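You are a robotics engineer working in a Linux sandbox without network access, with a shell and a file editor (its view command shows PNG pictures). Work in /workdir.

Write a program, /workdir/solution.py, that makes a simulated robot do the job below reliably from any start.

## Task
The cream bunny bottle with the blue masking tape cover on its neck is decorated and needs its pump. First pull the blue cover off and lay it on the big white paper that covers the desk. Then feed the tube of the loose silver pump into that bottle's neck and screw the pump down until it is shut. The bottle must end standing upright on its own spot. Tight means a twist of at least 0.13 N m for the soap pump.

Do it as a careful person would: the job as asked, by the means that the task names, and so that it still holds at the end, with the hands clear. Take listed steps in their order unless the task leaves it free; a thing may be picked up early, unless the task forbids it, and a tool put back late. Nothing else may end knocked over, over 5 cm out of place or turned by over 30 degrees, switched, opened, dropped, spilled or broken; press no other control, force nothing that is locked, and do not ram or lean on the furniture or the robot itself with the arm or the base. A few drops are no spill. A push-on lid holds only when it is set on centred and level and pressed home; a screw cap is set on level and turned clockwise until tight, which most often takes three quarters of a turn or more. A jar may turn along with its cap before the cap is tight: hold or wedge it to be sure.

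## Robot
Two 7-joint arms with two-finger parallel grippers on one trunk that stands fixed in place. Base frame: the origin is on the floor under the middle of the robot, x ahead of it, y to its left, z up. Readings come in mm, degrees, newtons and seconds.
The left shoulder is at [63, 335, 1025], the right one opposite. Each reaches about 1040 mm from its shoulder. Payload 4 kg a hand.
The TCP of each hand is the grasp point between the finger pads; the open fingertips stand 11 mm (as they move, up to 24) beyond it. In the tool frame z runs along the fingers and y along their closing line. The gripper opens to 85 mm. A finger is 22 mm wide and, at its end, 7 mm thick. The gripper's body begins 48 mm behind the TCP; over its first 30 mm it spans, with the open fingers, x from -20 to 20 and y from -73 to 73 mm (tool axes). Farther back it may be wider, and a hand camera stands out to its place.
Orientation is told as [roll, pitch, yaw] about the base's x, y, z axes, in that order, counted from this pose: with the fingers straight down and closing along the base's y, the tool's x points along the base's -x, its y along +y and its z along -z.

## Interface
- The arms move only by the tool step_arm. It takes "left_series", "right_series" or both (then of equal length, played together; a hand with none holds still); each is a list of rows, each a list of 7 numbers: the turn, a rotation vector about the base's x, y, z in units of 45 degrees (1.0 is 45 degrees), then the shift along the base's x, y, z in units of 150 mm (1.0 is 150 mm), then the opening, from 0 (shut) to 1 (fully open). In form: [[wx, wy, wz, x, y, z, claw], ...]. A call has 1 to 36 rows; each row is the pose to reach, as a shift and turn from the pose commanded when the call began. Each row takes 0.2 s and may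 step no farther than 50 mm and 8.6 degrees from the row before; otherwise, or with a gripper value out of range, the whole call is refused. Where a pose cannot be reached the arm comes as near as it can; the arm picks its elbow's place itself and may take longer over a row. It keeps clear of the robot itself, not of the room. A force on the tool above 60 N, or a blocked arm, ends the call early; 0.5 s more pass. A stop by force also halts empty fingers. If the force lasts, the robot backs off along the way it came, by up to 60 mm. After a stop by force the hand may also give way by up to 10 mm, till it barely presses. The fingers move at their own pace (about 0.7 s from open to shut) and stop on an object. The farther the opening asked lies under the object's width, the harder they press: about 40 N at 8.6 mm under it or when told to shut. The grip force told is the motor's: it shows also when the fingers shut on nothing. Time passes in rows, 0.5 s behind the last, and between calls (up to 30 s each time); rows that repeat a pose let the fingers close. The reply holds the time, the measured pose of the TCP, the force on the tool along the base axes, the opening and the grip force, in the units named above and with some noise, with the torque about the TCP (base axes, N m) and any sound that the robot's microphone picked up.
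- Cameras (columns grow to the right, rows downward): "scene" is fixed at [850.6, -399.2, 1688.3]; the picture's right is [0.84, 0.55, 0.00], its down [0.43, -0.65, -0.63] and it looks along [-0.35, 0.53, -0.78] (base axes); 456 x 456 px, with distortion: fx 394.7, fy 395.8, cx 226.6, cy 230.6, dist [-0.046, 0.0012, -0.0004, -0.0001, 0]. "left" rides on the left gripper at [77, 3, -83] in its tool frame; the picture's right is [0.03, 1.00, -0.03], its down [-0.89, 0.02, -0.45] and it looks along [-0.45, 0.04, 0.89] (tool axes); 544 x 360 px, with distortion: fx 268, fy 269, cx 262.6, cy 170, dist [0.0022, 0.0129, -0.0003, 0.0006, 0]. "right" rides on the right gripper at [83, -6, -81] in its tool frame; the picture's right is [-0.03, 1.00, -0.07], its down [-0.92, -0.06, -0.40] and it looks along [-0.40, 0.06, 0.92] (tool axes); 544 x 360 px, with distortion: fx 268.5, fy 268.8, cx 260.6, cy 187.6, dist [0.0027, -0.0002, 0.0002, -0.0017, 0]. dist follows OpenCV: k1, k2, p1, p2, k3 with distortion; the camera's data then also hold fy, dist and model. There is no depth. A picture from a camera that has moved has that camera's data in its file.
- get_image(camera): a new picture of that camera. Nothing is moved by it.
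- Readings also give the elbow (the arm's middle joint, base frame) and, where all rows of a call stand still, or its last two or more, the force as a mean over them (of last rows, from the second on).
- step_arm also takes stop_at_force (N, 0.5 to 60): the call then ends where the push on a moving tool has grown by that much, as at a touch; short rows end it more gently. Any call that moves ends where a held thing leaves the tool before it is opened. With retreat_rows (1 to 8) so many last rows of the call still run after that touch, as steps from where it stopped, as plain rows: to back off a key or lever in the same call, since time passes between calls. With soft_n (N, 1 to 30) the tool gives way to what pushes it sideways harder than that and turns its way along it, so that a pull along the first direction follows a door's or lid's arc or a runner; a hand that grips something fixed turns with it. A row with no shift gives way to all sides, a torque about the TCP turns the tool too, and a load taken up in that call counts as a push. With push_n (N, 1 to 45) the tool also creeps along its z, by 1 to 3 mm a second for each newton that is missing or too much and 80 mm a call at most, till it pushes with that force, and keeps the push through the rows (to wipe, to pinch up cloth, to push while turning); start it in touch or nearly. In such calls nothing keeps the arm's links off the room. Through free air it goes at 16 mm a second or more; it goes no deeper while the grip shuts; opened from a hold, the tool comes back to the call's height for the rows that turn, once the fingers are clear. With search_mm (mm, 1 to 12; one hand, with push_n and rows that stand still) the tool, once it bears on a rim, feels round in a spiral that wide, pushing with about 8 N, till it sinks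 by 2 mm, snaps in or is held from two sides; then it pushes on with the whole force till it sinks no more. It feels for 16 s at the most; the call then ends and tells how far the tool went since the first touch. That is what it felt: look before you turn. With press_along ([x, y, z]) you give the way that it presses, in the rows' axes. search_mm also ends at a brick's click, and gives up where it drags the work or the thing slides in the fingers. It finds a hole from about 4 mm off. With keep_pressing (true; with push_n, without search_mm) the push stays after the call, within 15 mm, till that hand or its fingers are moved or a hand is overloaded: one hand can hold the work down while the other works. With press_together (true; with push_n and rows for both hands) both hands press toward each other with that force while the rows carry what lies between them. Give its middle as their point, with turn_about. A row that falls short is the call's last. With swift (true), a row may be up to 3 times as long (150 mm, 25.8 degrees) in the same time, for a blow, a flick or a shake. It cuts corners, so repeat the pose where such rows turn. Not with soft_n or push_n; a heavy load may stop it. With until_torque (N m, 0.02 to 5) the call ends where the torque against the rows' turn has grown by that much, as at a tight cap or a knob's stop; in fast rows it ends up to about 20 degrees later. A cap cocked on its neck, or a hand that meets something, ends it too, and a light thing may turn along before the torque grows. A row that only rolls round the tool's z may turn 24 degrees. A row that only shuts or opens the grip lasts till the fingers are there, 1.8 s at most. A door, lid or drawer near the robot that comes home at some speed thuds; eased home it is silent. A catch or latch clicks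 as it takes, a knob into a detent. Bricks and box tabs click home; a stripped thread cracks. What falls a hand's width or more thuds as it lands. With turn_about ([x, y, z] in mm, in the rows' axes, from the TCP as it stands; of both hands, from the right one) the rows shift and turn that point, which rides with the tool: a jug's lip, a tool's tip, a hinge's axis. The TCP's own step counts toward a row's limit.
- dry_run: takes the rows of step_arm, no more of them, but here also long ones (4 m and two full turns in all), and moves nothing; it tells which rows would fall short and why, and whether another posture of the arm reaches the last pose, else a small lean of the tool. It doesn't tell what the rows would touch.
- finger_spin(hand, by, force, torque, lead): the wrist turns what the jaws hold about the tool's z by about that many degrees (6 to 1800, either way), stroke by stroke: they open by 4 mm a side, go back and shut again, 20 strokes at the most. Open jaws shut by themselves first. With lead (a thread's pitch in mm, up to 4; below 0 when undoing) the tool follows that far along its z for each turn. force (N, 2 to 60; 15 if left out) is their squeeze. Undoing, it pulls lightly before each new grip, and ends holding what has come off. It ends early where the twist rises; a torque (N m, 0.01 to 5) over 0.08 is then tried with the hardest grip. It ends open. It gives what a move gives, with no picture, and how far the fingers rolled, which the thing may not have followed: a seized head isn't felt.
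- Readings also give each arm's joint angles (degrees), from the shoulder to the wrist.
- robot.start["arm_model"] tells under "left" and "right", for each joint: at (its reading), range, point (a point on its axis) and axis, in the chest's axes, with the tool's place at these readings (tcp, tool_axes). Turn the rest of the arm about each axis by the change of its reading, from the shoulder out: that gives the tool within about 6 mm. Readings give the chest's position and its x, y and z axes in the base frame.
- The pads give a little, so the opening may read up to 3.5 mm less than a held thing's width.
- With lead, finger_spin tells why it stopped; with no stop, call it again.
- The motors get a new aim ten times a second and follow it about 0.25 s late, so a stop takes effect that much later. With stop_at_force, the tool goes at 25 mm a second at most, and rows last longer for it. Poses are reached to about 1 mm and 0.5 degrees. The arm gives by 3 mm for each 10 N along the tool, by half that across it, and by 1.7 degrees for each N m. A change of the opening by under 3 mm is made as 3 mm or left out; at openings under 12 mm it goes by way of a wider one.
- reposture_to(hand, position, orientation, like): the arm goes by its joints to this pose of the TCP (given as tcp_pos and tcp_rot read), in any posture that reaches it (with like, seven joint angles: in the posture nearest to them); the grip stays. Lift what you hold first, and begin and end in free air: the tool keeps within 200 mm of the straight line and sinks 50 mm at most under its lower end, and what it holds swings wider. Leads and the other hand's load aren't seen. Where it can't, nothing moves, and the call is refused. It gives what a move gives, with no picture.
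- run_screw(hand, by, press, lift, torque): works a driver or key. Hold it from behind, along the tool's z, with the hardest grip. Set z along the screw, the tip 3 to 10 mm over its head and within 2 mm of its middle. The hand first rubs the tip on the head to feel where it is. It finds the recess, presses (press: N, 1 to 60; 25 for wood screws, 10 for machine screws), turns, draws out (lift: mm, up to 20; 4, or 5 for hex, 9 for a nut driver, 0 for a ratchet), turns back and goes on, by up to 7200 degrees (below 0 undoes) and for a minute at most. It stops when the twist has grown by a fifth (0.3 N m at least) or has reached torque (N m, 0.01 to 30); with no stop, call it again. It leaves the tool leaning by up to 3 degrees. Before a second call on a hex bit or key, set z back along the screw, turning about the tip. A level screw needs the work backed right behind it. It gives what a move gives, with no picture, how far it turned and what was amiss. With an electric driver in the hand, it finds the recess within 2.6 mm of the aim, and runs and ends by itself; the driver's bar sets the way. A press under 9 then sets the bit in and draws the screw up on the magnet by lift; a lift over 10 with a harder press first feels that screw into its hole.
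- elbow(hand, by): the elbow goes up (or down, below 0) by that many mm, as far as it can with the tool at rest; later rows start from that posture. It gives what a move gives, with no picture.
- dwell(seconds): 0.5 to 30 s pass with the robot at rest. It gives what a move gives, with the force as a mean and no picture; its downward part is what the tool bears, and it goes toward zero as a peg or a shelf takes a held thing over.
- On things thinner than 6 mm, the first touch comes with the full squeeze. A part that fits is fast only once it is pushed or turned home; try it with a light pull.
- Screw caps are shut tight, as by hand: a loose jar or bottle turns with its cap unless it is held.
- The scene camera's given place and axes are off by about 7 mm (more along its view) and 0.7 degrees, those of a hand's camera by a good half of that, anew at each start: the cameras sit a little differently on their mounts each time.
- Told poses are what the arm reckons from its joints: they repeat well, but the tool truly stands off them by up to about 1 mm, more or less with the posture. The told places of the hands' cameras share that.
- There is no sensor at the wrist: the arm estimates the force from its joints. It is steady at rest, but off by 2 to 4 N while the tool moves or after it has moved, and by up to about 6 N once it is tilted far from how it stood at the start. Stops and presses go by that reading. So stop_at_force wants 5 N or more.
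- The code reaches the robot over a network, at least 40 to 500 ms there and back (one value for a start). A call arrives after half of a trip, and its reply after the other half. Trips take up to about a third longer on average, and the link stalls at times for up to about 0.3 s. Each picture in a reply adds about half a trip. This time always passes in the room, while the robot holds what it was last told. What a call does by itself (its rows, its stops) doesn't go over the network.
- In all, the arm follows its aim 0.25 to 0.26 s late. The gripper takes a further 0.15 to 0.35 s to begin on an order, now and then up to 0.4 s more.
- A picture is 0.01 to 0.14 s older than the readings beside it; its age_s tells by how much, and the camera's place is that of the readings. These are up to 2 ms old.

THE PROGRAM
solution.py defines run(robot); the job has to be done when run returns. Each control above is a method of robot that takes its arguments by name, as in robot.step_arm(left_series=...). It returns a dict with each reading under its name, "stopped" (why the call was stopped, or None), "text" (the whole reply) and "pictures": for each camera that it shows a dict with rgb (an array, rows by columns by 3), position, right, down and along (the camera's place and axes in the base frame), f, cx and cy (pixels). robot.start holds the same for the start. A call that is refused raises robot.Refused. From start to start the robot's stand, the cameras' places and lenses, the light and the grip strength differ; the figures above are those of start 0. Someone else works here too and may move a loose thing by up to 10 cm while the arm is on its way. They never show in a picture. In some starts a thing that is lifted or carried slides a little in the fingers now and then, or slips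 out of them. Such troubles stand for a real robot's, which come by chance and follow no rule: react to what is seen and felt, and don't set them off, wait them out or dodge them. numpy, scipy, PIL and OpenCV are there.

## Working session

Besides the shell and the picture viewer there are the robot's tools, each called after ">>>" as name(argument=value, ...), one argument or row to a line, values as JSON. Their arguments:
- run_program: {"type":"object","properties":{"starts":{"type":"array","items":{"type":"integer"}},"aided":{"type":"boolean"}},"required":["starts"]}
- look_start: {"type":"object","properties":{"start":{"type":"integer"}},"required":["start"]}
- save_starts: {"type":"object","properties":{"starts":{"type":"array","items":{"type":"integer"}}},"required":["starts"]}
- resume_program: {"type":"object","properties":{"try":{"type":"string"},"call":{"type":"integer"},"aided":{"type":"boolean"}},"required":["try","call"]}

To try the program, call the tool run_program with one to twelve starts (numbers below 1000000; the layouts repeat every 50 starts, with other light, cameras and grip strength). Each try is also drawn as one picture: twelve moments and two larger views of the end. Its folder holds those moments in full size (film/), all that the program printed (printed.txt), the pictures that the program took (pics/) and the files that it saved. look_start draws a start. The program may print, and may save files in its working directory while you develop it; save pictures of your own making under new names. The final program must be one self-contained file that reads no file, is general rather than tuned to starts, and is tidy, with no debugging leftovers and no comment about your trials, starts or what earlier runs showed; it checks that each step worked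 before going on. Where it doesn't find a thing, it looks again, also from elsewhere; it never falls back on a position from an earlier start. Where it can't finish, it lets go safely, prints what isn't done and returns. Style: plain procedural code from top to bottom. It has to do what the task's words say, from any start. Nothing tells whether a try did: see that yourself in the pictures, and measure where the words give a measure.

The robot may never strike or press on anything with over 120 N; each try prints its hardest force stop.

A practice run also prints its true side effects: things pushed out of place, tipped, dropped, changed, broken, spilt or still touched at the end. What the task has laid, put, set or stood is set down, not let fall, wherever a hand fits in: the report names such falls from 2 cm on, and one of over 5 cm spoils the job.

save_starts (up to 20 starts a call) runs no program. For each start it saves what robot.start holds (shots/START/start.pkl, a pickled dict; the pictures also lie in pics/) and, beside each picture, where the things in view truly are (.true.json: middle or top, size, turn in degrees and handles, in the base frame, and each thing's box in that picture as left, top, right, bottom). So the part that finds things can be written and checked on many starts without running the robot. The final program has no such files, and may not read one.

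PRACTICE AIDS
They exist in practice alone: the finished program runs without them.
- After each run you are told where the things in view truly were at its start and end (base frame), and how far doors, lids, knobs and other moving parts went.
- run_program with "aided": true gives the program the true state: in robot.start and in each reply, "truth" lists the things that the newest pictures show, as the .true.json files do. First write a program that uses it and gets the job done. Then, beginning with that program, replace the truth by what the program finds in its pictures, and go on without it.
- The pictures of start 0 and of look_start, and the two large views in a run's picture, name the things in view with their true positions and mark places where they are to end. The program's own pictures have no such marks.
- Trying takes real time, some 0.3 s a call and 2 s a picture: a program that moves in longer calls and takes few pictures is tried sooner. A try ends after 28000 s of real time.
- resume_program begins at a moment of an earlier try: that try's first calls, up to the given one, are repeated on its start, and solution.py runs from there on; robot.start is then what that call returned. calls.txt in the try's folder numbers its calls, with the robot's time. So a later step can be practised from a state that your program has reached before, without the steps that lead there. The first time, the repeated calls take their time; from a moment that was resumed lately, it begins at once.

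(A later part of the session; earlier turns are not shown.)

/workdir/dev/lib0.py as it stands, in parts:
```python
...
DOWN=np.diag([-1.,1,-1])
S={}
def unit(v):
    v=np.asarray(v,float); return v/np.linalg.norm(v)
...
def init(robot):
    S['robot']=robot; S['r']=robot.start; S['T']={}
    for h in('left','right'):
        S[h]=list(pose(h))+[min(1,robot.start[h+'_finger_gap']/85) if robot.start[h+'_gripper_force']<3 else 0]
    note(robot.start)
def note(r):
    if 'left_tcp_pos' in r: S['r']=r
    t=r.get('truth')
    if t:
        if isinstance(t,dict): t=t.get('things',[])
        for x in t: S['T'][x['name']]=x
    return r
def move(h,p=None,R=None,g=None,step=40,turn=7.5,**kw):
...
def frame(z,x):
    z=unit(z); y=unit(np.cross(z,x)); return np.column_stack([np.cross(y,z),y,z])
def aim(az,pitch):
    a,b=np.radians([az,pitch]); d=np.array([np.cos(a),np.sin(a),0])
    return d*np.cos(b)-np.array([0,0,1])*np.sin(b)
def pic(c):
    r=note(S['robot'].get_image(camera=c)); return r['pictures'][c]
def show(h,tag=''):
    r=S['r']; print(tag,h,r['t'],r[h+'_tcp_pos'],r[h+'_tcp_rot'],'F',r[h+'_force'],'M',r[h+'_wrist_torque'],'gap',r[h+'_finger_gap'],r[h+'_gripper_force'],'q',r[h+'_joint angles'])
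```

View /workdir/runs/005_start1/film.png

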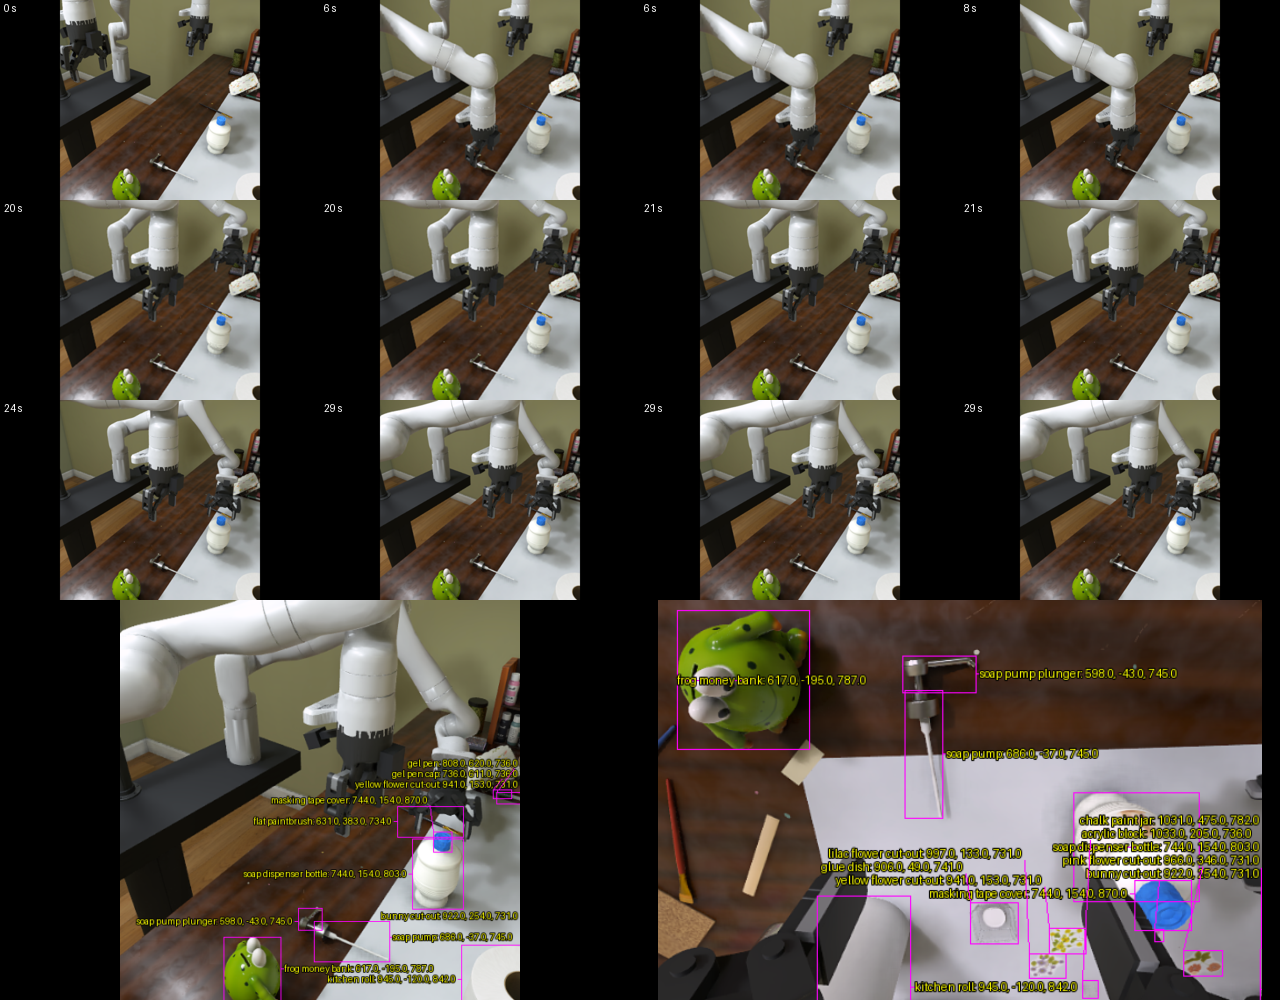

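```bash
cd /workdir; cat > dev/tile.py <<'E'
import sys,cv2,numpy as np,os
def tile(fs,cols,scale,out='/workdir/dev/t.png',labels=None):
    ims=[]
    for i,f in enumerate(fs):
        im=cv2.imread(f) if isinstance(f,str) else f
        im=cv2.resize(im,None,fx=scale,fy=scale,interpolation=cv2.INTER_CUBIC if scale>1 else cv2.INTER_AREA)
        lab=labels[i] if labels else ('/'.join(f.split('/')[-3::2]) if isinstance(f,str) else '')
        cv2.putText(im,lab,(3,14),0,0.45,(0,255,255),1); ims.append(im)
    H=max(i.shape[0] for i in ims);W=max(i.shape[1] for i in ims)
    rows=(len(ims)+cols-1)//cols
    o=np.zeros((rows*H,cols*W,3),np.uint8)
    for k,i in enumerate(ims): o[k//cols*H:k//cols*H+i.shape[0],k%cols*W:k%cols*W+i.shape[1]]=i
    cv2.imwrite(out,o)
if __name__=='__main__': tile(sys.argv[3:],int(sys.argv[1]),float(sys.argv[2]))
E
P=runs/005_start1/pics; python3 dev/tile.py 2 1.7 $P/004_right.png $P/007_right.png $P/012_left.png $P/015_left.png
```

```text
(no output)
```

View /workdir/dev/t.png

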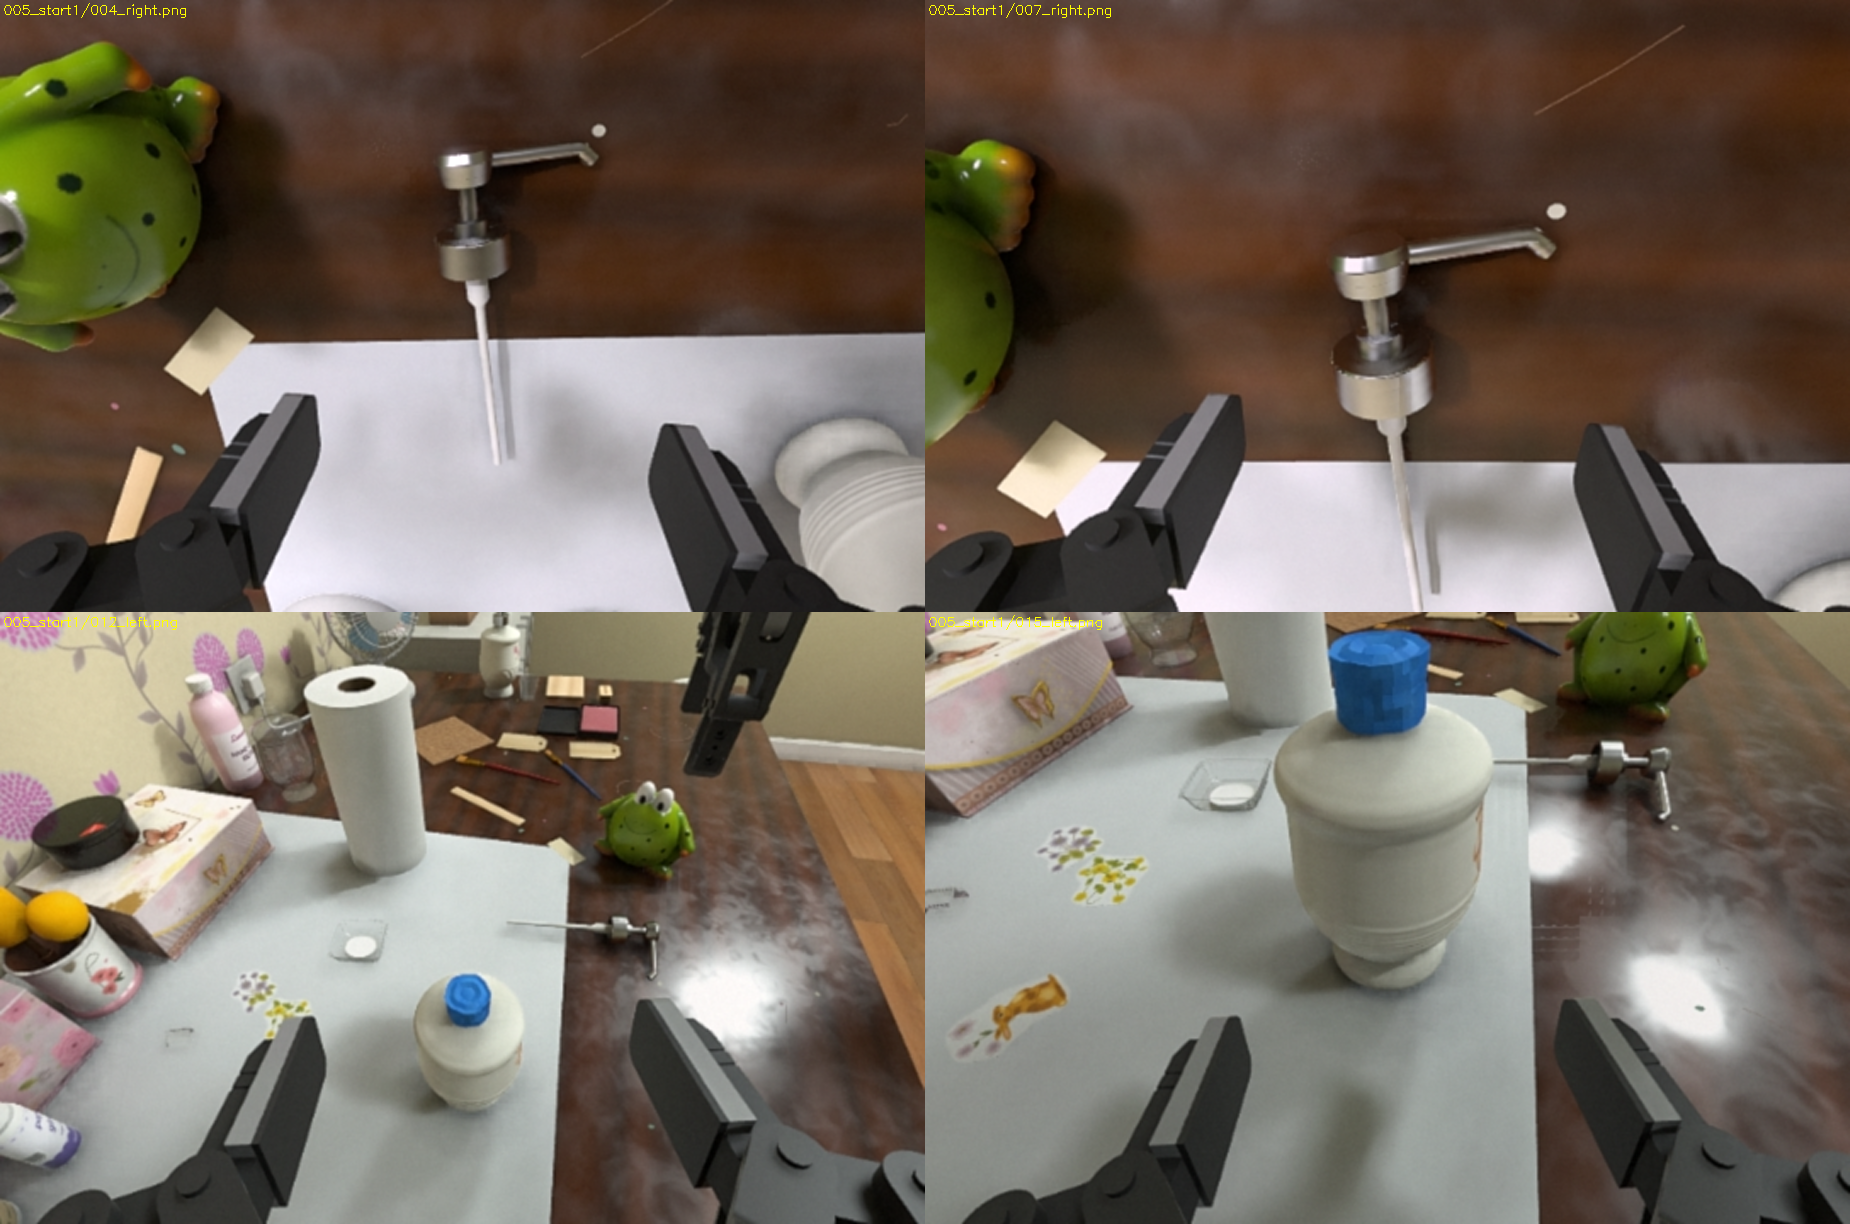

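```bash
cd /workdir; cat > dev/cam.py <<'E'
import json,cv2,numpy as np
def load(f):
    f=f.replace('.png','').replace('.json','')
    c=json.load(open(f+'.json'))
    for k in('position','right','down','along','dist'): c[k]=np.array(c[k],float)
    c['rgb']=cv2.imread(f+'.png')[:,:,::-1].copy(); return c
def proj(c,P):
    P=np.asarray(P,float); Q=(P-c['position'])@np.array([c['right'],c['down'],c['along']]).T
    x=Q[...,0]/Q[...,2];y=Q[...,1]/Q[...,2];k1,k2,p1,p2,k3=c['dist'];r=x*x+y*y;g=1+r*(k1+r*(k2+r*k3))
    return np.stack([c['f']*(x*g+2*p1*x*y+p2*(r+2*x*x))+c['cx'],c['fy']*(y*g+p1*(r+2*y*y)+2*p2*x*y)+c['cy']],-1)
def plane(c,o,u,v,ur,vr,res):
    U,V=np.meshgrid(np.arange(*ur,res),np.arange(*vr,res))
    q=proj(c,np.asarray(o)+U[...,None]*np.asarray(u)+V[...,None]*np.asarray(v)).astype(np.float32)
    return cv2.remap(c['rgb'][:,:,::-1],q[...,0],q[...,1],cv2.INTER_CUBIC)
def grid(im,ur,vr,res,step=10):
    for u in range(int(np.ceil(ur[0]/step))*step,int(ur[1]),step):
        x=int((u-ur[0])/res); cv2.putText(im,str(u),(x-8,10),0,0.35,(0,255,0))
        for v in range(int(np.ceil(vr[0]/step))*step,int(vr[1]),step):
            y=int((v-vr[0])/res); cv2.circle(im,(x,y),1,(0,255,0),-1); cv2.putText(im,str(v),(0,y+3),0,0.35,(0,255,0))
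    return im
E
cat > dev/a1.py <<'E'
from cam import *
a=np.array([.99,.16,-.02]);a/=np.linalg.norm(a);v=np.array([-a[1],a[0],0])
ims=[]
for f in['004_right','007_right','019_right']:
    c=load('../runs/005_start1/pics/'+f)
    ur=(-115,85);vr=(-35,55)
    ims.append(grid(plane(c,[686,-37,745],a,v,ur,vr,.2),ur,vr,.2))
cv2.imwrite('t.png',np.vstack(ims))
E
cd dev; python3 a1.py; pip list 2>/dev/null | head -40
```

```text
(no output)
```

View /workdir/dev/t.png

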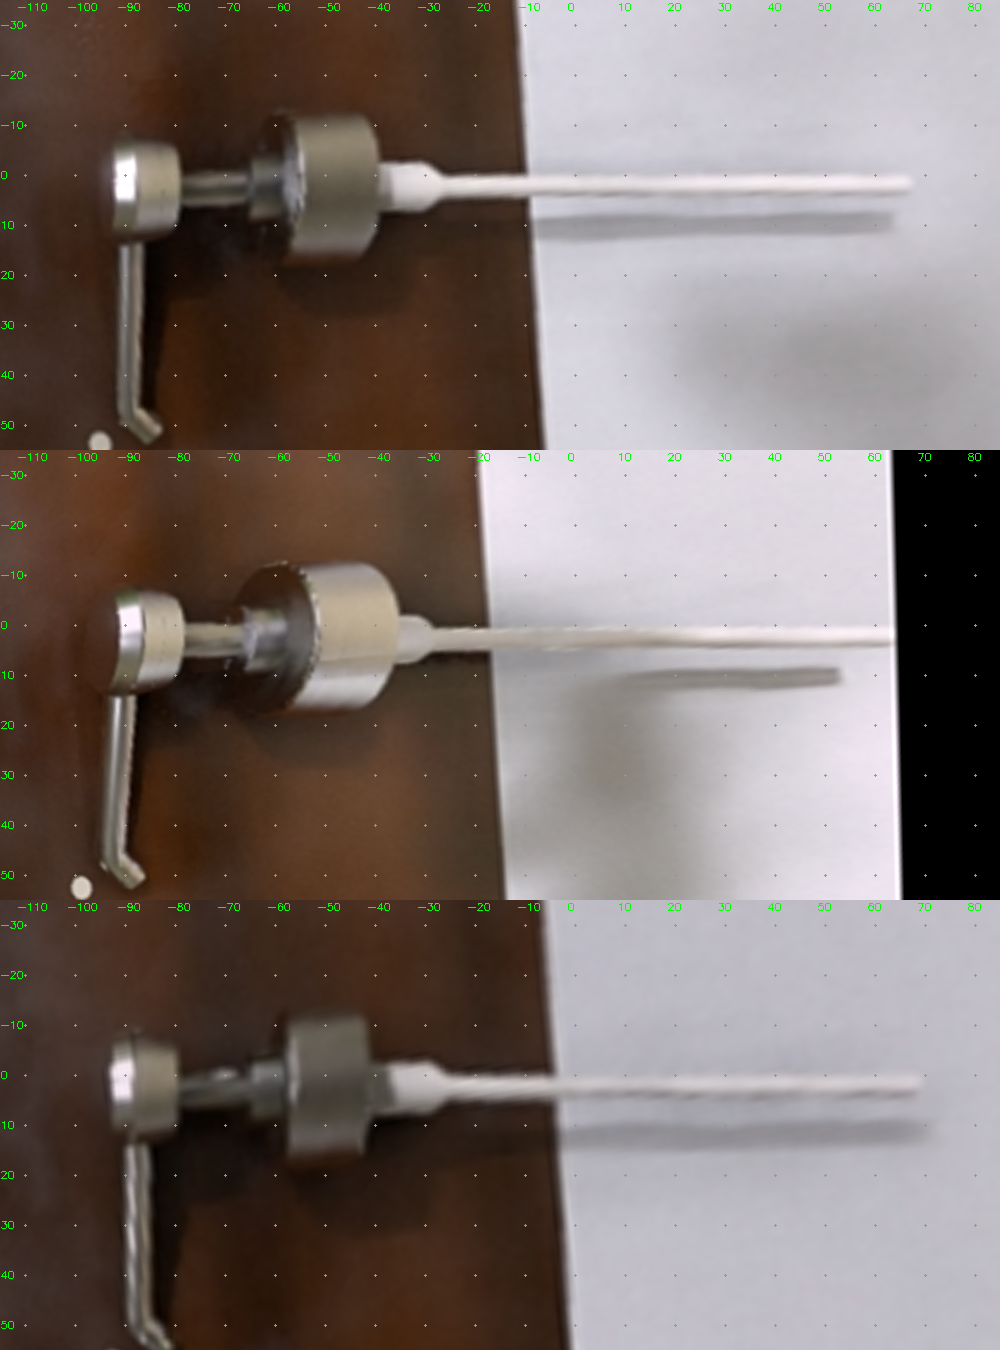

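```bash
cd /workdir; cat > dev/kin.py <<'E'
def forward(h,q):
    m=S['model'][h]; q=np.atleast_2d(q); n=len(q)
    R=np.tile(np.eye(3),(n,1,1)); t=np.tile(S['chest'],(n,1)); pts=[];axs=[]
    for j in range(7):
        a=unit(m['axis'][j]); c=np.array(m['point'][j])
        pts.append(R@c+t); axs.append(R@a)
        R=R@Rot.from_rotvec(np.radians(q[:,j]-m['at'][j])[:,None]*a).as_matrix()
        t=pts[-1]-R@c
    return R@np.array(m['tcp'])+t,R@np.array(m['tool_axes']).T,np.stack(pts,1),np.stack(axs,1)
def inverse(h,p,R,q,n=25):
    q=np.array(np.atleast_2d(q),float)
    for i in range(n):
        P,Q,pts,axs=forward(h,q)
        e=np.hstack([(p-P)/300,Rot.from_matrix(R@Q.transpose(0,2,1)).as_rotvec()])
        J=np.concatenate([np.cross(axs,P[:,None]-pts)/300,axs],2)
        d=(J@np.linalg.solve(J.transpose(0,2,1)@J+1e-3*np.eye(6),e[...,None]))[...,0]
        q+=np.degrees(d/np.maximum(1,np.abs(d).max(1,keepdims=True)/.4))
    return q,np.linalg.norm(e,axis=1)<.005
def postures(h,p,R):
    rng=np.random.default_rng(0)
    q=rng.uniform([-60,20,-60,30,-180,-100,-180],[60,80,60,110,180,100,180],(80,7))
    q,ok=inverse(h,p,R,q,40); q=(q+180)%360-180
    lim=np.array(S['model'][h]['range']); mar=np.minimum(q-lim[:,0],lim[:,1]-q).min(1)
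    ok&=(mar>3)&(q[:,1]>0)
    return q[ok],mar[ok],forward(h,q)[2][ok]
def repost(h,p,R,pref=None):
    q,mar,pts=postures(h,p,R)
    cost=-np.minimum(mar,30)*3-pts[:,3,2]+.1*np.abs(q-S['r'][h+'_joint angles']).sum(1)
    if pref: cost=cost+pref(q)
    q=q[np.argmin(cost)]
    r=note(S['robot'].reposture_to(hand=h,position=[float(x) for x in p],orientation=[float(x) for x in Rot.from_matrix(R@DOWN).as_euler('xyz',degrees=True)],like=[float(x) for x in q]))
    S[h][:2]=[np.array(p,float),R]; print('repost',q.round(),r[h+'_joint angles'],r['stopped'],r['t'])
E
cat > dev/a2.py <<'E'
from cam import *
c=load('../runs/005_start1/pics/015_left')
prof=np.array([(0,26),(3,28),(8,27),(14,22),(18,22),(25,30),(35,36),(50,39),(105,39),(111,41.5),(115,40),(124,28),(129,14)],float)
im=cv2.resize(c['rgb'][:,:,::-1],None,fx=4,fy=4,interpolation=cv2.INTER_CUBIC);im0=im.copy()
t=np.linspace(0,6.28,60)
for z,r in list(prof)+[(129,14),(149,14)]:
    q=(proj(c,np.stack([744+r*np.cos(t),154+r*np.sin(t),731+z+0*t],1))+.5)*4-.5
    cv2.polylines(im,[q.astype(np.int32)],True,(0,0,255),1)
cv2.imwrite('t.png',np.hstack([im0[:950,750:1420],im[:950,750:1420]]))
E
cd dev; python3 a2.py
cat > e2.py <<'E'
def run(robot):
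    init(robot); S['model']=robot.start['arm_model']; S['chest']=np.array(robot.start['chest position'])
    T=S['T']; b=np.array(T['soap dispenser bottle']['centre']); z0,z1=T['soap dispenser bottle']['foot_top_z']; s=(z1-z0)/145
    B=lambda z:np.array([b[0],b[1],z0+z])
    UP=np.array([0,0,1.])
    RL=frame(aim(-65,22),UP)
    repost('left',B(200)-RL[:,2]*120,RL,lambda q:np.abs(q[:,4])*.5)
    RR=frame(aim(40,0),UP)
    repost('right',B(280)-RR[:,2]*160,RR,lambda q:np.abs(q[:,4])*.5)
    move('right',B(100)-RR[:,2]*130); pic('right')
    move('right',B(75)-RR[:,2]*70); pic('right')
    move('left',B(20)-RL[:,2]*80); pic('left')
    move('left',B(20)-RL[:,2]*8,stop_at_force=8); show('left'); pic('left'); pic('right')
    move('left',g=0); show('left'); pic('left'); pic('right'); print(T['soap dispenser bottle'])
    move('left',g=1); show('left'); pic('right');print(T['soap dispenser bottle'])
    for z in (14,26,32,38,44,50,60):
        move('left',B(z)-RL[:,2]*5,stop_at_force=8); show('left',z)
        move('left',g=0); show('left',z); pic('right'); print(T['soap dispenser bottle'])
        move('left',g=1)
E
cat lib0.py kin.py e2.py > ../solution.py
```

```text
(no output)
```

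View /workdir/dev/t.png

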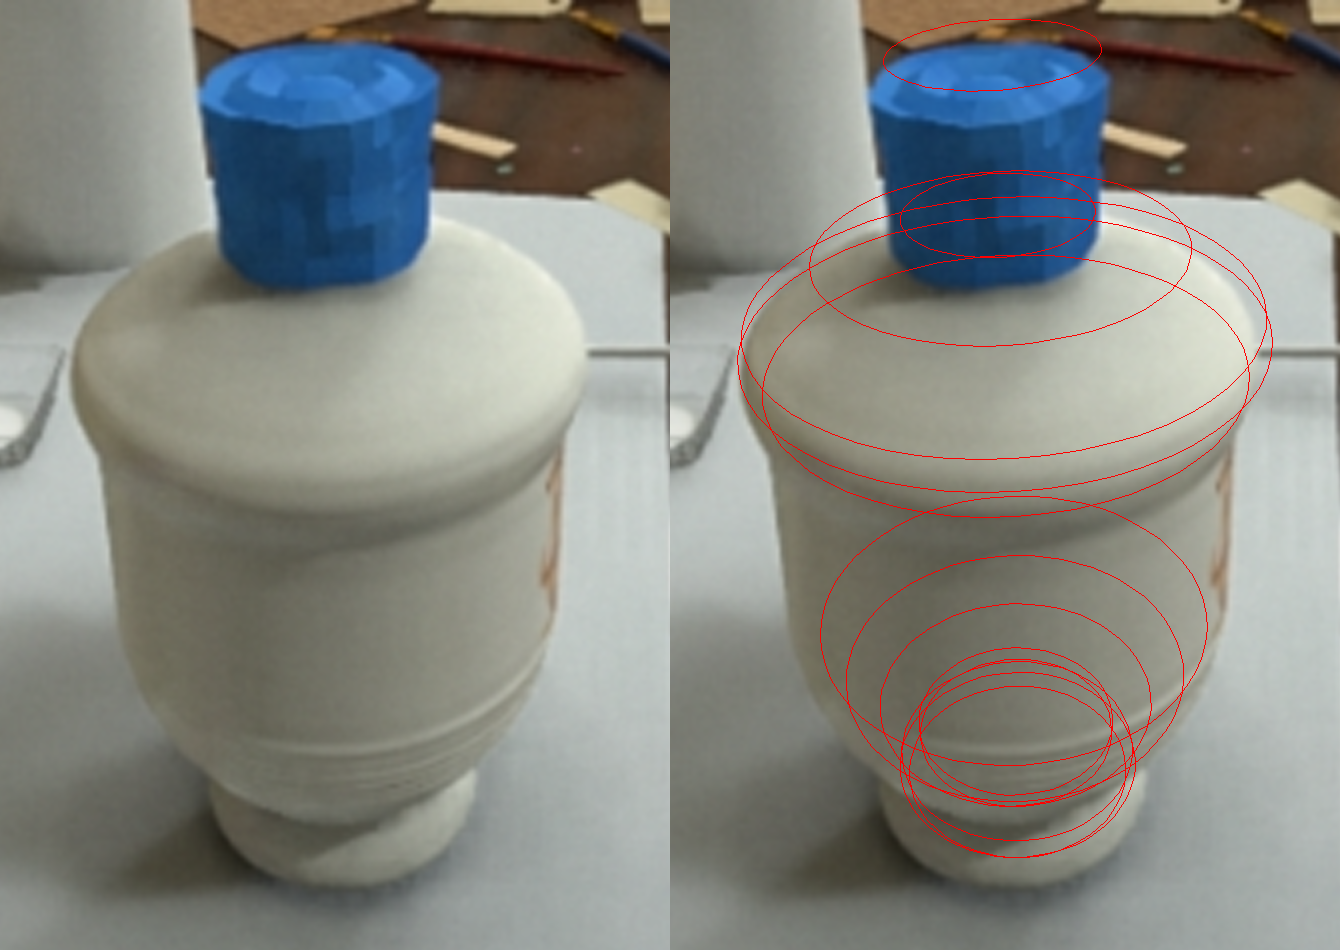

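>>> run_program(
  starts=[45],
  aided=true,
)

```text
start 45: the program ran to its end; ended at 57 s after 44 calls; force stops 0; side effects: dispenser is still touched; picture: runs/006_start45/film.png
truly, at the start (base frame, mm): soap dispenser bottle middle [773.0, 107.0, 878.0], turned -88.0 degrees; soap pump plunger middle [605.0, -105.0, 814.0], slid to -0.0 (shut 0.0, open 13.0); masking tape cover middle [773.0, 107.0, 952.0], turned -88.0 degrees; soap pump middle [702.0, -103.0, 814.0], turned -88.0 degrees; flat paintbrush middle [658.0, 326.0, 802.0], turned -41.0 degrees
truly, at the end (base frame, mm): soap dispenser bottle middle [774.0, 106.0, 897.0], turned -88.0 degrees; masking tape cover middle [775.0, 105.0, 970.0], turned -88.0 degrees; glue dish middle [821.0, -20.0, 809.0], turned 2.0 degrees; soap pump middle [702.0, -103.0, 814.0], turned -88.0 degrees; soap pump plunger middle [605.0, -105.0, 814.0], slid to -0.0 (shut 0.0, open 13.0); yellow flower cut-out middle [990.0, 98.0, 799.0], its own corners [[969.0, 77.0, 799.0], [1012.0, 76.0, 799.0], [1016.0, 104.0, 799.0], [968.0, 120.0, 799.0]], 100% lying open; bunny cut-out middle [973.0, 209.0, 799.0], its own corners [[945.0, 189.0, 799.0], [967.0, 178.0, 799.0], [999.0, 226.0, 799.0], [964.0, 234.0, 799.0]], 100% lying open; flat paintbrush middle [658.0, 326.0, 802.0], turned -41.0 degrees; lilac flower cut-out middle [1050.0, 73.0, 799.0], its own corners [[1025.0, 60.0, 799.0], [1063.0, 48.0, 799.0], [1074.0, 84.0, 799.0], [1036.0, 103.0, 799.0]], 100% lying open; round sponge dauber middle [1210.0, 108.0, 879.0], turned 120.0 degrees
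truly, parts that move: soap pump plunger slides from 0 (shut) to 13 (open) mm: -0 at the start, -0 to -0 on the way, -0 at the end
, 72.1, -79.7, 50.3, 135.6]
{'name': 'soap dispenser bottle', 'centre': [773.0, 106.0, 878.0], 'size': [91.0, 91.0, 159.0], 'yaw': -88.0, 'tilt': 0, 'foot_top_z': [799.0, 958.0]}
32 left 37.0 [770.6, 111.0, 832.7] [-0.3, 67.9, 114.7] F [-3.3, 1.2, 4.1] M [0.39, 0.2, 0.35] gap 85.0 0.0 q [-11.8, 68.5, -15.4, 72.3, -79.5, 50.3, 135.0]
32 left 38.8 [770.7, 111.0, 833.0] [-0.2, 68.0, 114.8] F [-3.3, 1.3, 4.1] M [0.39, 0.28, 0.35] gap 81.7 38.1 q [-11.8, 68.5, -15.3, 72.3, -79.4, 50.4, 134.9]
{'name': 'soap dispenser bottle', 'centre': [773.0, 106.0, 878.0], 'size': [91.0, 91.0, 159.0], 'yaw': -88.0, 'tilt': 0, 'foot_top_z': [799.0, 958.0]}
38 left 41.1 [770.9, 111.4, 839.2] [-0.3, 67.9, 114.7] F [-3.8, 1.4, 3.3] M [0.15, 0.01, 0.4] gap 85.3 0.1 q [-11.8, 67.8, -15.3, 72.5, -79.3, 50.4, 134.4]
38 left 42.4 [770.8, 111.6, 839.0] [-0.1, 67.9, 114.9] F [-3.8, 1.7, 3.2] M [0.15, 0.01, 0.42] gap 84.2 39.1 q [-11.8, 67.8, -15.3, 72.5, -79.2, 50.4, 134.3]
{'name': 'soap dispenser bottle', 'centre': [773.0, 106.0, 878.0], 'size': [91.0, 91.0, 159.0], 'yaw': -88.0, 'tilt': 0, 'foot_top_z': [799.0, 958.0]}
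44 left 45.0 [770.5, 111.4, 842.6] [0.0, 67.8, 115.0] F [-4.1, 2.0, 0.2] M [0.09, 0.13, 0.4] gap 85.3 0.0 q [-11.7, 67.3, -15.3, 72.6, -79.1, 50.4, 133.8]
44 left 46.2 [770.8, 111.3, 844.3] [0.1, 67.8, 115.1] F [-4.0, 2.3, 3.3] M [0.15, 0.13, 0.27] gap 85.3 36.0 q [-11.7, 67.1, -15.2, 72.6, -79.0, 50.4, 133.5]
{'name': 'soap dispenser bottle', 'centre': [774.0, 106.0, 882.0], 'size': [91.0, 91.0, 159.0], 'yaw': -88.0, 'tilt': 0, 'foot_top_z': [802.0, 962.0]}
50 left 48.8 [770.7, 110.9, 850.4] [0.1, 67.7, 115.1] F [-2.7, 3.2, 0.5] M [0.12, 0.35, 0.08] gap 85.7 0.2 q [-11.6, 66.4, -15.2, 72.8, -78.7, 50.4, 132.8]
50 left 50.8 [771.1, 110.9, 850.2] [0.0, 68.0, 115.0] F [-1.8, 2.1, 3.7] M [0.15, 0.26, 0.13] gap 85.7 36.8 q [-11.8, 66.7, -15.3, 72.6, -78.8, 50.5, 133.1]
{'name': 'soap dispenser bottle', 'centre': [774.0, 105.0, 887.0], 'size': [91.0, 91.0, 159.0], 'yaw': -88.0, 'tilt': 0, 'foot_top_z': [807.0, 967.0]}
60 left 53.6 [770.8, 111.4, 860.4] [0.1, 67.9, 115.0] F [-0.9, 1.9, 0.2] M [0.22, 0.24, 0.09] gap 85.7 0.7 q [-11.8, 65.5, -15.2, 72.9, -78.4, 50.7, 132.0]
60 left 55.0 [771.0, 111.3, 861.2] [0.1, 67.9, 115.1] F [-0.8, 1.8, 3.6] M [0.21, 0.25, 0.08] gap 85.7 37.2 q [-11.7, 65.4, -15.2, 72.9, -78.3, 50.7, 131.8]
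{'name': 'soap dispenser bottle', 'centre': [774.0, 106.0, 898.0], 'size': [91.0, 91.0, 159.0], 'yaw': -88.0, 'tilt': 1, 'foot_top_z': [817.0, 979.0]}
```

```bash
cd /workdir; P=runs/006_start45/pics; ls $P/*.png | xargs -n1 basename | tr '\n' ' '; head -14 runs/006_start45/printed.txt | cut -c1-220; python3 dev/tile.py 2 1.5 $(ls $P/*.png | sed -n '4p;5p;9p;10p;12p;13p')
```

```text
000_left.png 000_right.png 000_scene.png 005_right.png 007_right.png 010_left.png 012_left.png 013_right.png 016_left.png 017_right.png 019_right.png 022_right.png 027_right.png 032_right.png 037_right.png 041_right.png 046_right.png 051_right.png repost [-19.  45.  -9.  77. -71.  65. 116.] [-19.9, 44.9, -10.4, 77.3, -70.0, 64.6, 115.4] None 4.7
repost [ 15.  36.  -7. 119.  21. -65.  -4.] [14.1, 36.8, -9.2, 119.2, 20.3, -65.5, -2.8] None 13.6
 left 22.5 [769.6, 113.6, 821.5] [0.0, 68.1, 115.0] F [-2.0, 1.9, 3.7] M [0.15, 0.32, 0.13] gap 85.3 0.1 q [-12.0, 69.7, -15.2, 72.0, -79.8, 50.7, 136.1]
 left 25.1 [770.0, 113.9, 822.0] [0.2, 68.1, 115.2] F [-1.2, 1.9, 4.9] M [0.21, 0.23, 0.05] gap 68.8 38.5 q [-12.0, 69.7, -15.2, 72.0, -79.9, 50.7, 136.0]
{'name': 'soap dispenser bottle', 'centre': [773.0, 107.0, 878.0], 'size': [91.0, 91.0, 159.0], 'yaw': -88.0, 'tilt': 0, 'foot_top_z': [799.0, 958.0]}
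 left 26.9 [770.0, 113.9, 821.9] [0.2, 68.1, 115.2] F [-1.4, 2.0, 4.9] M [0.17, 0.28, 0.08] gap 85.3 0.1 q [-12.0, 69.7, -15.2, 72.0, -79.9, 50.7, 136.0]
{'name': 'soap dispenser bottle', 'centre': [773.0, 107.0, 878.0], 'size': [91.0, 91.0, 159.0], 'yaw': -88.0, 'tilt': 0, 'foot_top_z': [799.0, 958.0]}
14 left 28.1 [770.9, 112.0, 816.1] [0.0, 67.8, 115.1] F [-2.6, 2.1, 7.9] M [0.67, 0.41, 0.25] gap 85.3 0.0 q [-11.7, 70.2, -15.2, 71.7, -80.0, 50.1, 136.2]
14 left 29.9 [771.2, 111.7, 816.4] [-0.2, 67.8, 115.0] F [-2.7, 1.9, 8.4] M [0.36, 0.39, 0.2] gap 67.7 39.0 q [-11.7, 70.2, -15.3, 71.7, -80.0, 50.1, 136.3]
{'name': 'soap dispenser bottle', 'centre': [773.0, 107.0, 879.0], 'size': [91.0, 91.0, 159.0], 'yaw': -88.0, 'tilt': 0, 'foot_top_z': [799.0, 958.0]}
26 left 32.6 [770.6, 111.1, 826.9] [-0.2, 67.9, 114.8] F [-2.8, 1.6, 3.4] M [0.17, 0.13, 0.24] gap 85.0 0.1 q [-11.7, 69.1, -15.4, 72.1, -79.7, 50.2, 135.5]
26 left 34.6 [770.6, 111.1, 827.1] [-0.4, 68.0, 114.6] F [-3.0, 1.5, 3.7] M [0.19, 0.04, 0.21] gap 75.6 38.2 q [-11.8, 69.1, -15.4, 72.1, -79.7, 50.3, 135.6]
```

View /workdir/dev/t.png

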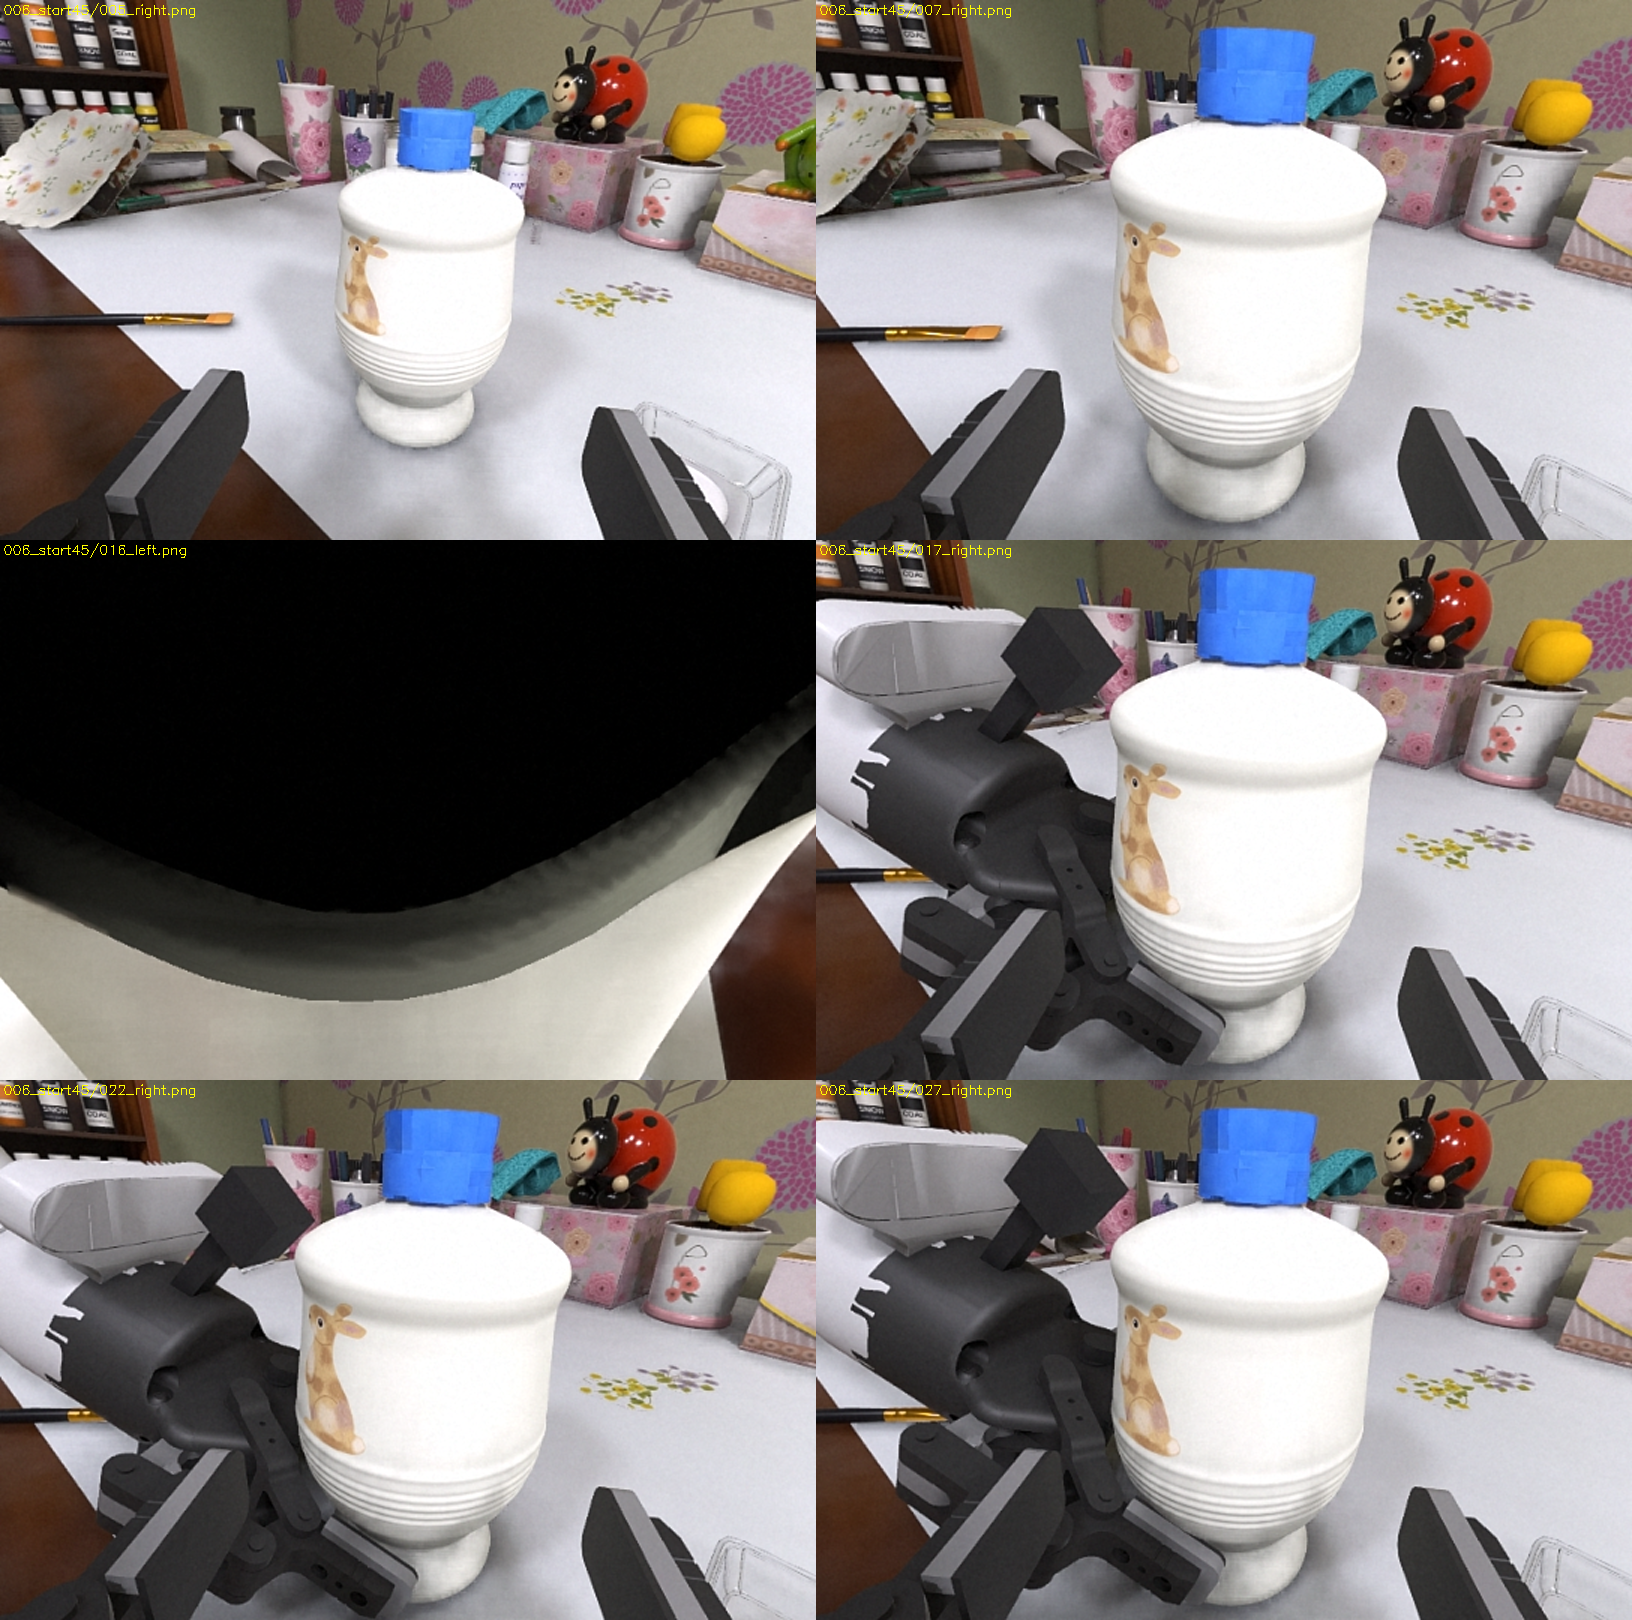

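```bash
cd /workdir/dev; cat >> lib0.py <<'E'
import builtins
def print(*a):
    with open('log.txt','a') as f: builtins.print(*a,file=f)
def tr(*ns):
    for n in ns:
        t=S['T'].get({'b':'soap dispenser bottle','c':'masking tape cover','p':'soap pump','l':'soap pump plunger'}[n])
        if t: print('   ',n,*[t.get(k) for k in('centre','yaw','tilt','now','axis') if k in t])
E
cat > e3.py <<'E'
def run(robot):
    init(robot); S['model']=robot.start['arm_model']; S['chest']=np.array(robot.start['chest position'])
    T=S['T']; b=np.array(T['soap dispenser bottle']['centre']); z0,z1=T['soap dispenser bottle']['foot_top_z']; s=(z1-z0)/145
    B=lambda z:np.array([b[0],b[1],z0+z])
    UP=np.array([0,0,1.])
    RL=frame(aim(-70,17),UP)
    repost('left',B(200)-RL[:,2]*120,RL,lambda q:np.abs(q[:,4])*.5)
    RR=frame(aim(35,30),UP)
    repost('right',B(230)-RR[:,2]*100,RR,lambda q:np.abs(q[:,4])*.5)
    move('left',B(20)-RL[:,2]*80)
    move('left',B(19)-RL[:,2]*8,stop_at_force=8); show('left')
    move('left',g=0); show('left')
    c=B(143*s)-RR[:,2]*12
    move('right',c-RR[:,2]*60,g=.6); pic('right'); 
    move('right',c); show('right'); pic('right'); pic('scene')
    move('right',g=0); show('right'); pic('right')
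    for i in range(1,11):
        move('right',c+UP*2*i); show('right',i); tr('b','c')
    move('right',c+UP*40); pic('right'); show('right')
    d=np.array([-20,-120,0])
    move('right',c+UP*40+d); pic('right')
    move('right',c+d-UP*(129*s-10)); show('right')
    move('right',c+d-UP*(129*s+5),stop_at_force=6); show('right'); pic('right'); tr('c')
    move('right',g=.6); move('right',S['right'][0]+UP*60); pic('right'); tr('c')
    move('right',S['right'][0]+UP*200)
    a=unit(T['soap pump plunger']['axis']); col=np.array(T['soap pump']['centre'])-a*52*s
    az=np.degrees(np.arctan2(a[1],a[0])); RP=frame(aim(az,70+1.2),-a)
    g=col-RP[:,2]*14
    repost('right',g+UP*200,RP)
    move('right',g+UP*40); pic('right')
    move('right',g,stop_at_force=6); show('right'); pic('right')
    move('right',g=0); show('right'); pic('right'); tr('p','l')
    move('right',g+UP*250); pic('right'); tr('p','l')
    RI=frame(aim(55,20),UP)
    top=B(145*s)-RI[:,2]*14
    repost('right',top+UP*(120*s+70)-aim(55,0)*100,RI,lambda q:np.abs(q[:,6])); pic('right'); pic('scene'); tr('p','l')
    move('right',top+UP*(120*s+10)); show('right'); pic('right'); pic('scene'); tr('p','l','b')
    move('right',top+UP*30,stop_at_force=6); show('right'); pic('right'); tr('p','l','b')
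    r=move('right',top-UP*10,stop_at_force=6); show('right'); pic('right'); tr('p','l','b'); print(r['text'])
E
cat lib0.py kin.py e3.py > ../solution.py
```

```text
(no output)
```

>>> run_program(
  starts=[45],
  aided=true,
)

```text
start 45: the program crashed; ended at 63 s after 43 calls; force stops 0; side effects: dispenser is still touched; pump is still touched; picture: runs/007_start45/film.png
truly, at the start (base frame, mm): soap dispenser bottle middle [773.0, 107.0, 878.0], turned -88.0 degrees; soap pump plunger middle [605.0, -105.0, 814.0], slid to -0.0 (shut 0.0, open 13.0); masking tape cover middle [773.0, 107.0, 952.0], turned -88.0 degrees; soap pump middle [702.0, -103.0, 814.0], turned -88.0 degrees; flat paintbrush middle [658.0, 326.0, 802.0], turned -41.0 degrees
truly, at the end (base frame, mm): soap dispenser bottle middle [773.0, 106.0, 879.0], turned -88.0 degrees; soap pump middle [701.0, -104.0, 1064.0], turned -89.0 degrees; soap pump plunger middle [604.0, -105.0, 1063.0], slid to -0.0 (shut 0.0, open 13.0); masking tape cover middle [754.0, -14.0, 810.0], turned -88.0 degrees; glue dish middle [821.0, -20.0, 809.0], turned 2.0 degrees; yellow flower cut-out middle [990.0, 98.0, 799.0], its own corners [[969.0, 77.0, 799.0], [1012.0, 76.0, 799.0], [1016.0, 104.0, 799.0], [968.0, 120.0, 799.0]], 100% lying open; flat paintbrush middle [658.0, 326.0, 802.0], turned -41.0 degrees; bunny cut-out middle [973.0, 209.0, 799.0], its own corners [[945.0, 189.0, 799.0], [967.0, 178.0, 799.0], [999.0, 226.0, 799.0], [964.0, 234.0, 799.0]], 100% lying open; lilac flower cut-out middle [1050.0, 73.0, 799.0], its own corners [[1025.0, 60.0, 799.0], [1063.0, 48.0, 799.0], [1074.0, 84.0, 799.0], [1036.0, 103.0, 799.0]], 100% lying open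; pink flower cut-out middle [1025.0, 309.0, 799.0], its own corners [[997.0, 292.0, 799.0], [1032.0, 284.0, 799.0], [1040.0, 337.0, 799.0], [1025.0, 341.0, 799.0]], 100% lying open; acrylic block middle [1094.0, 211.0, 812.0], turned -165.0 degrees; glue bottle middle [1132.0, 277.0, 847.0], turned -23.0 degrees; wooden stir stick middle [871.0, -274.0, 800.0], turned 16.0 degrees; glue bottle cap middle [1132.0, 277.0, 894.0], turned -23.0 degrees; sealer jar middle [1127.0, 363.0, 855.0], turned -39.0 degrees; sealer jar lid middle [1127.0, 363.0, 906.0], turned -39.0 degrees
truly, parts that move: soap pump plunger slides from 0 (shut) to 13 (open) mm: -0 at the start, -0 to -0 on the way, -0 at the end
Traceback (most recent call last):
  File "solution.py", line 121, in run
    repost('right',top+UP*(120*s+70)-aim(55,0)*100,RI,lambda q:np.abs(q[:,6])); pic('right'); pic('scene'); tr('p','l')
    ~~~~~~^^^^^^^^^^^^^^^^^^^^^^^^^^^^^^^^^^^^^^^^^^^^^^^^^^^^^^^^^^^^^^^^^^^^
  File "solution.py", line 84, in repost
    r=note(S['robot'].reposture_to(hand=h,position=[float(x) for x in p],orientation=[float(x) for x in Rot.from_matrix(R@DOWN).as_euler('xyz',degrees=True)],like=[float(x) for x in q]))
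           ~~~~~~~~~~~~~~~~~~~~~~~^^^^^^^^^^^^^^^^^^^^^^^^^^^^^^^^^^^^^^^^^^^^^^^^^^^^^^^^^^^^^^^^^^^^^^^^^^^^^^^^^^^^^^^^^^^^^^^^^^^^^^^^^^^^^^^^^^^^^^^^^^^^^^^^^^^^^^^^^^^^^^^^^^^^^^^
Refused: it found no way there; nothing moved
```

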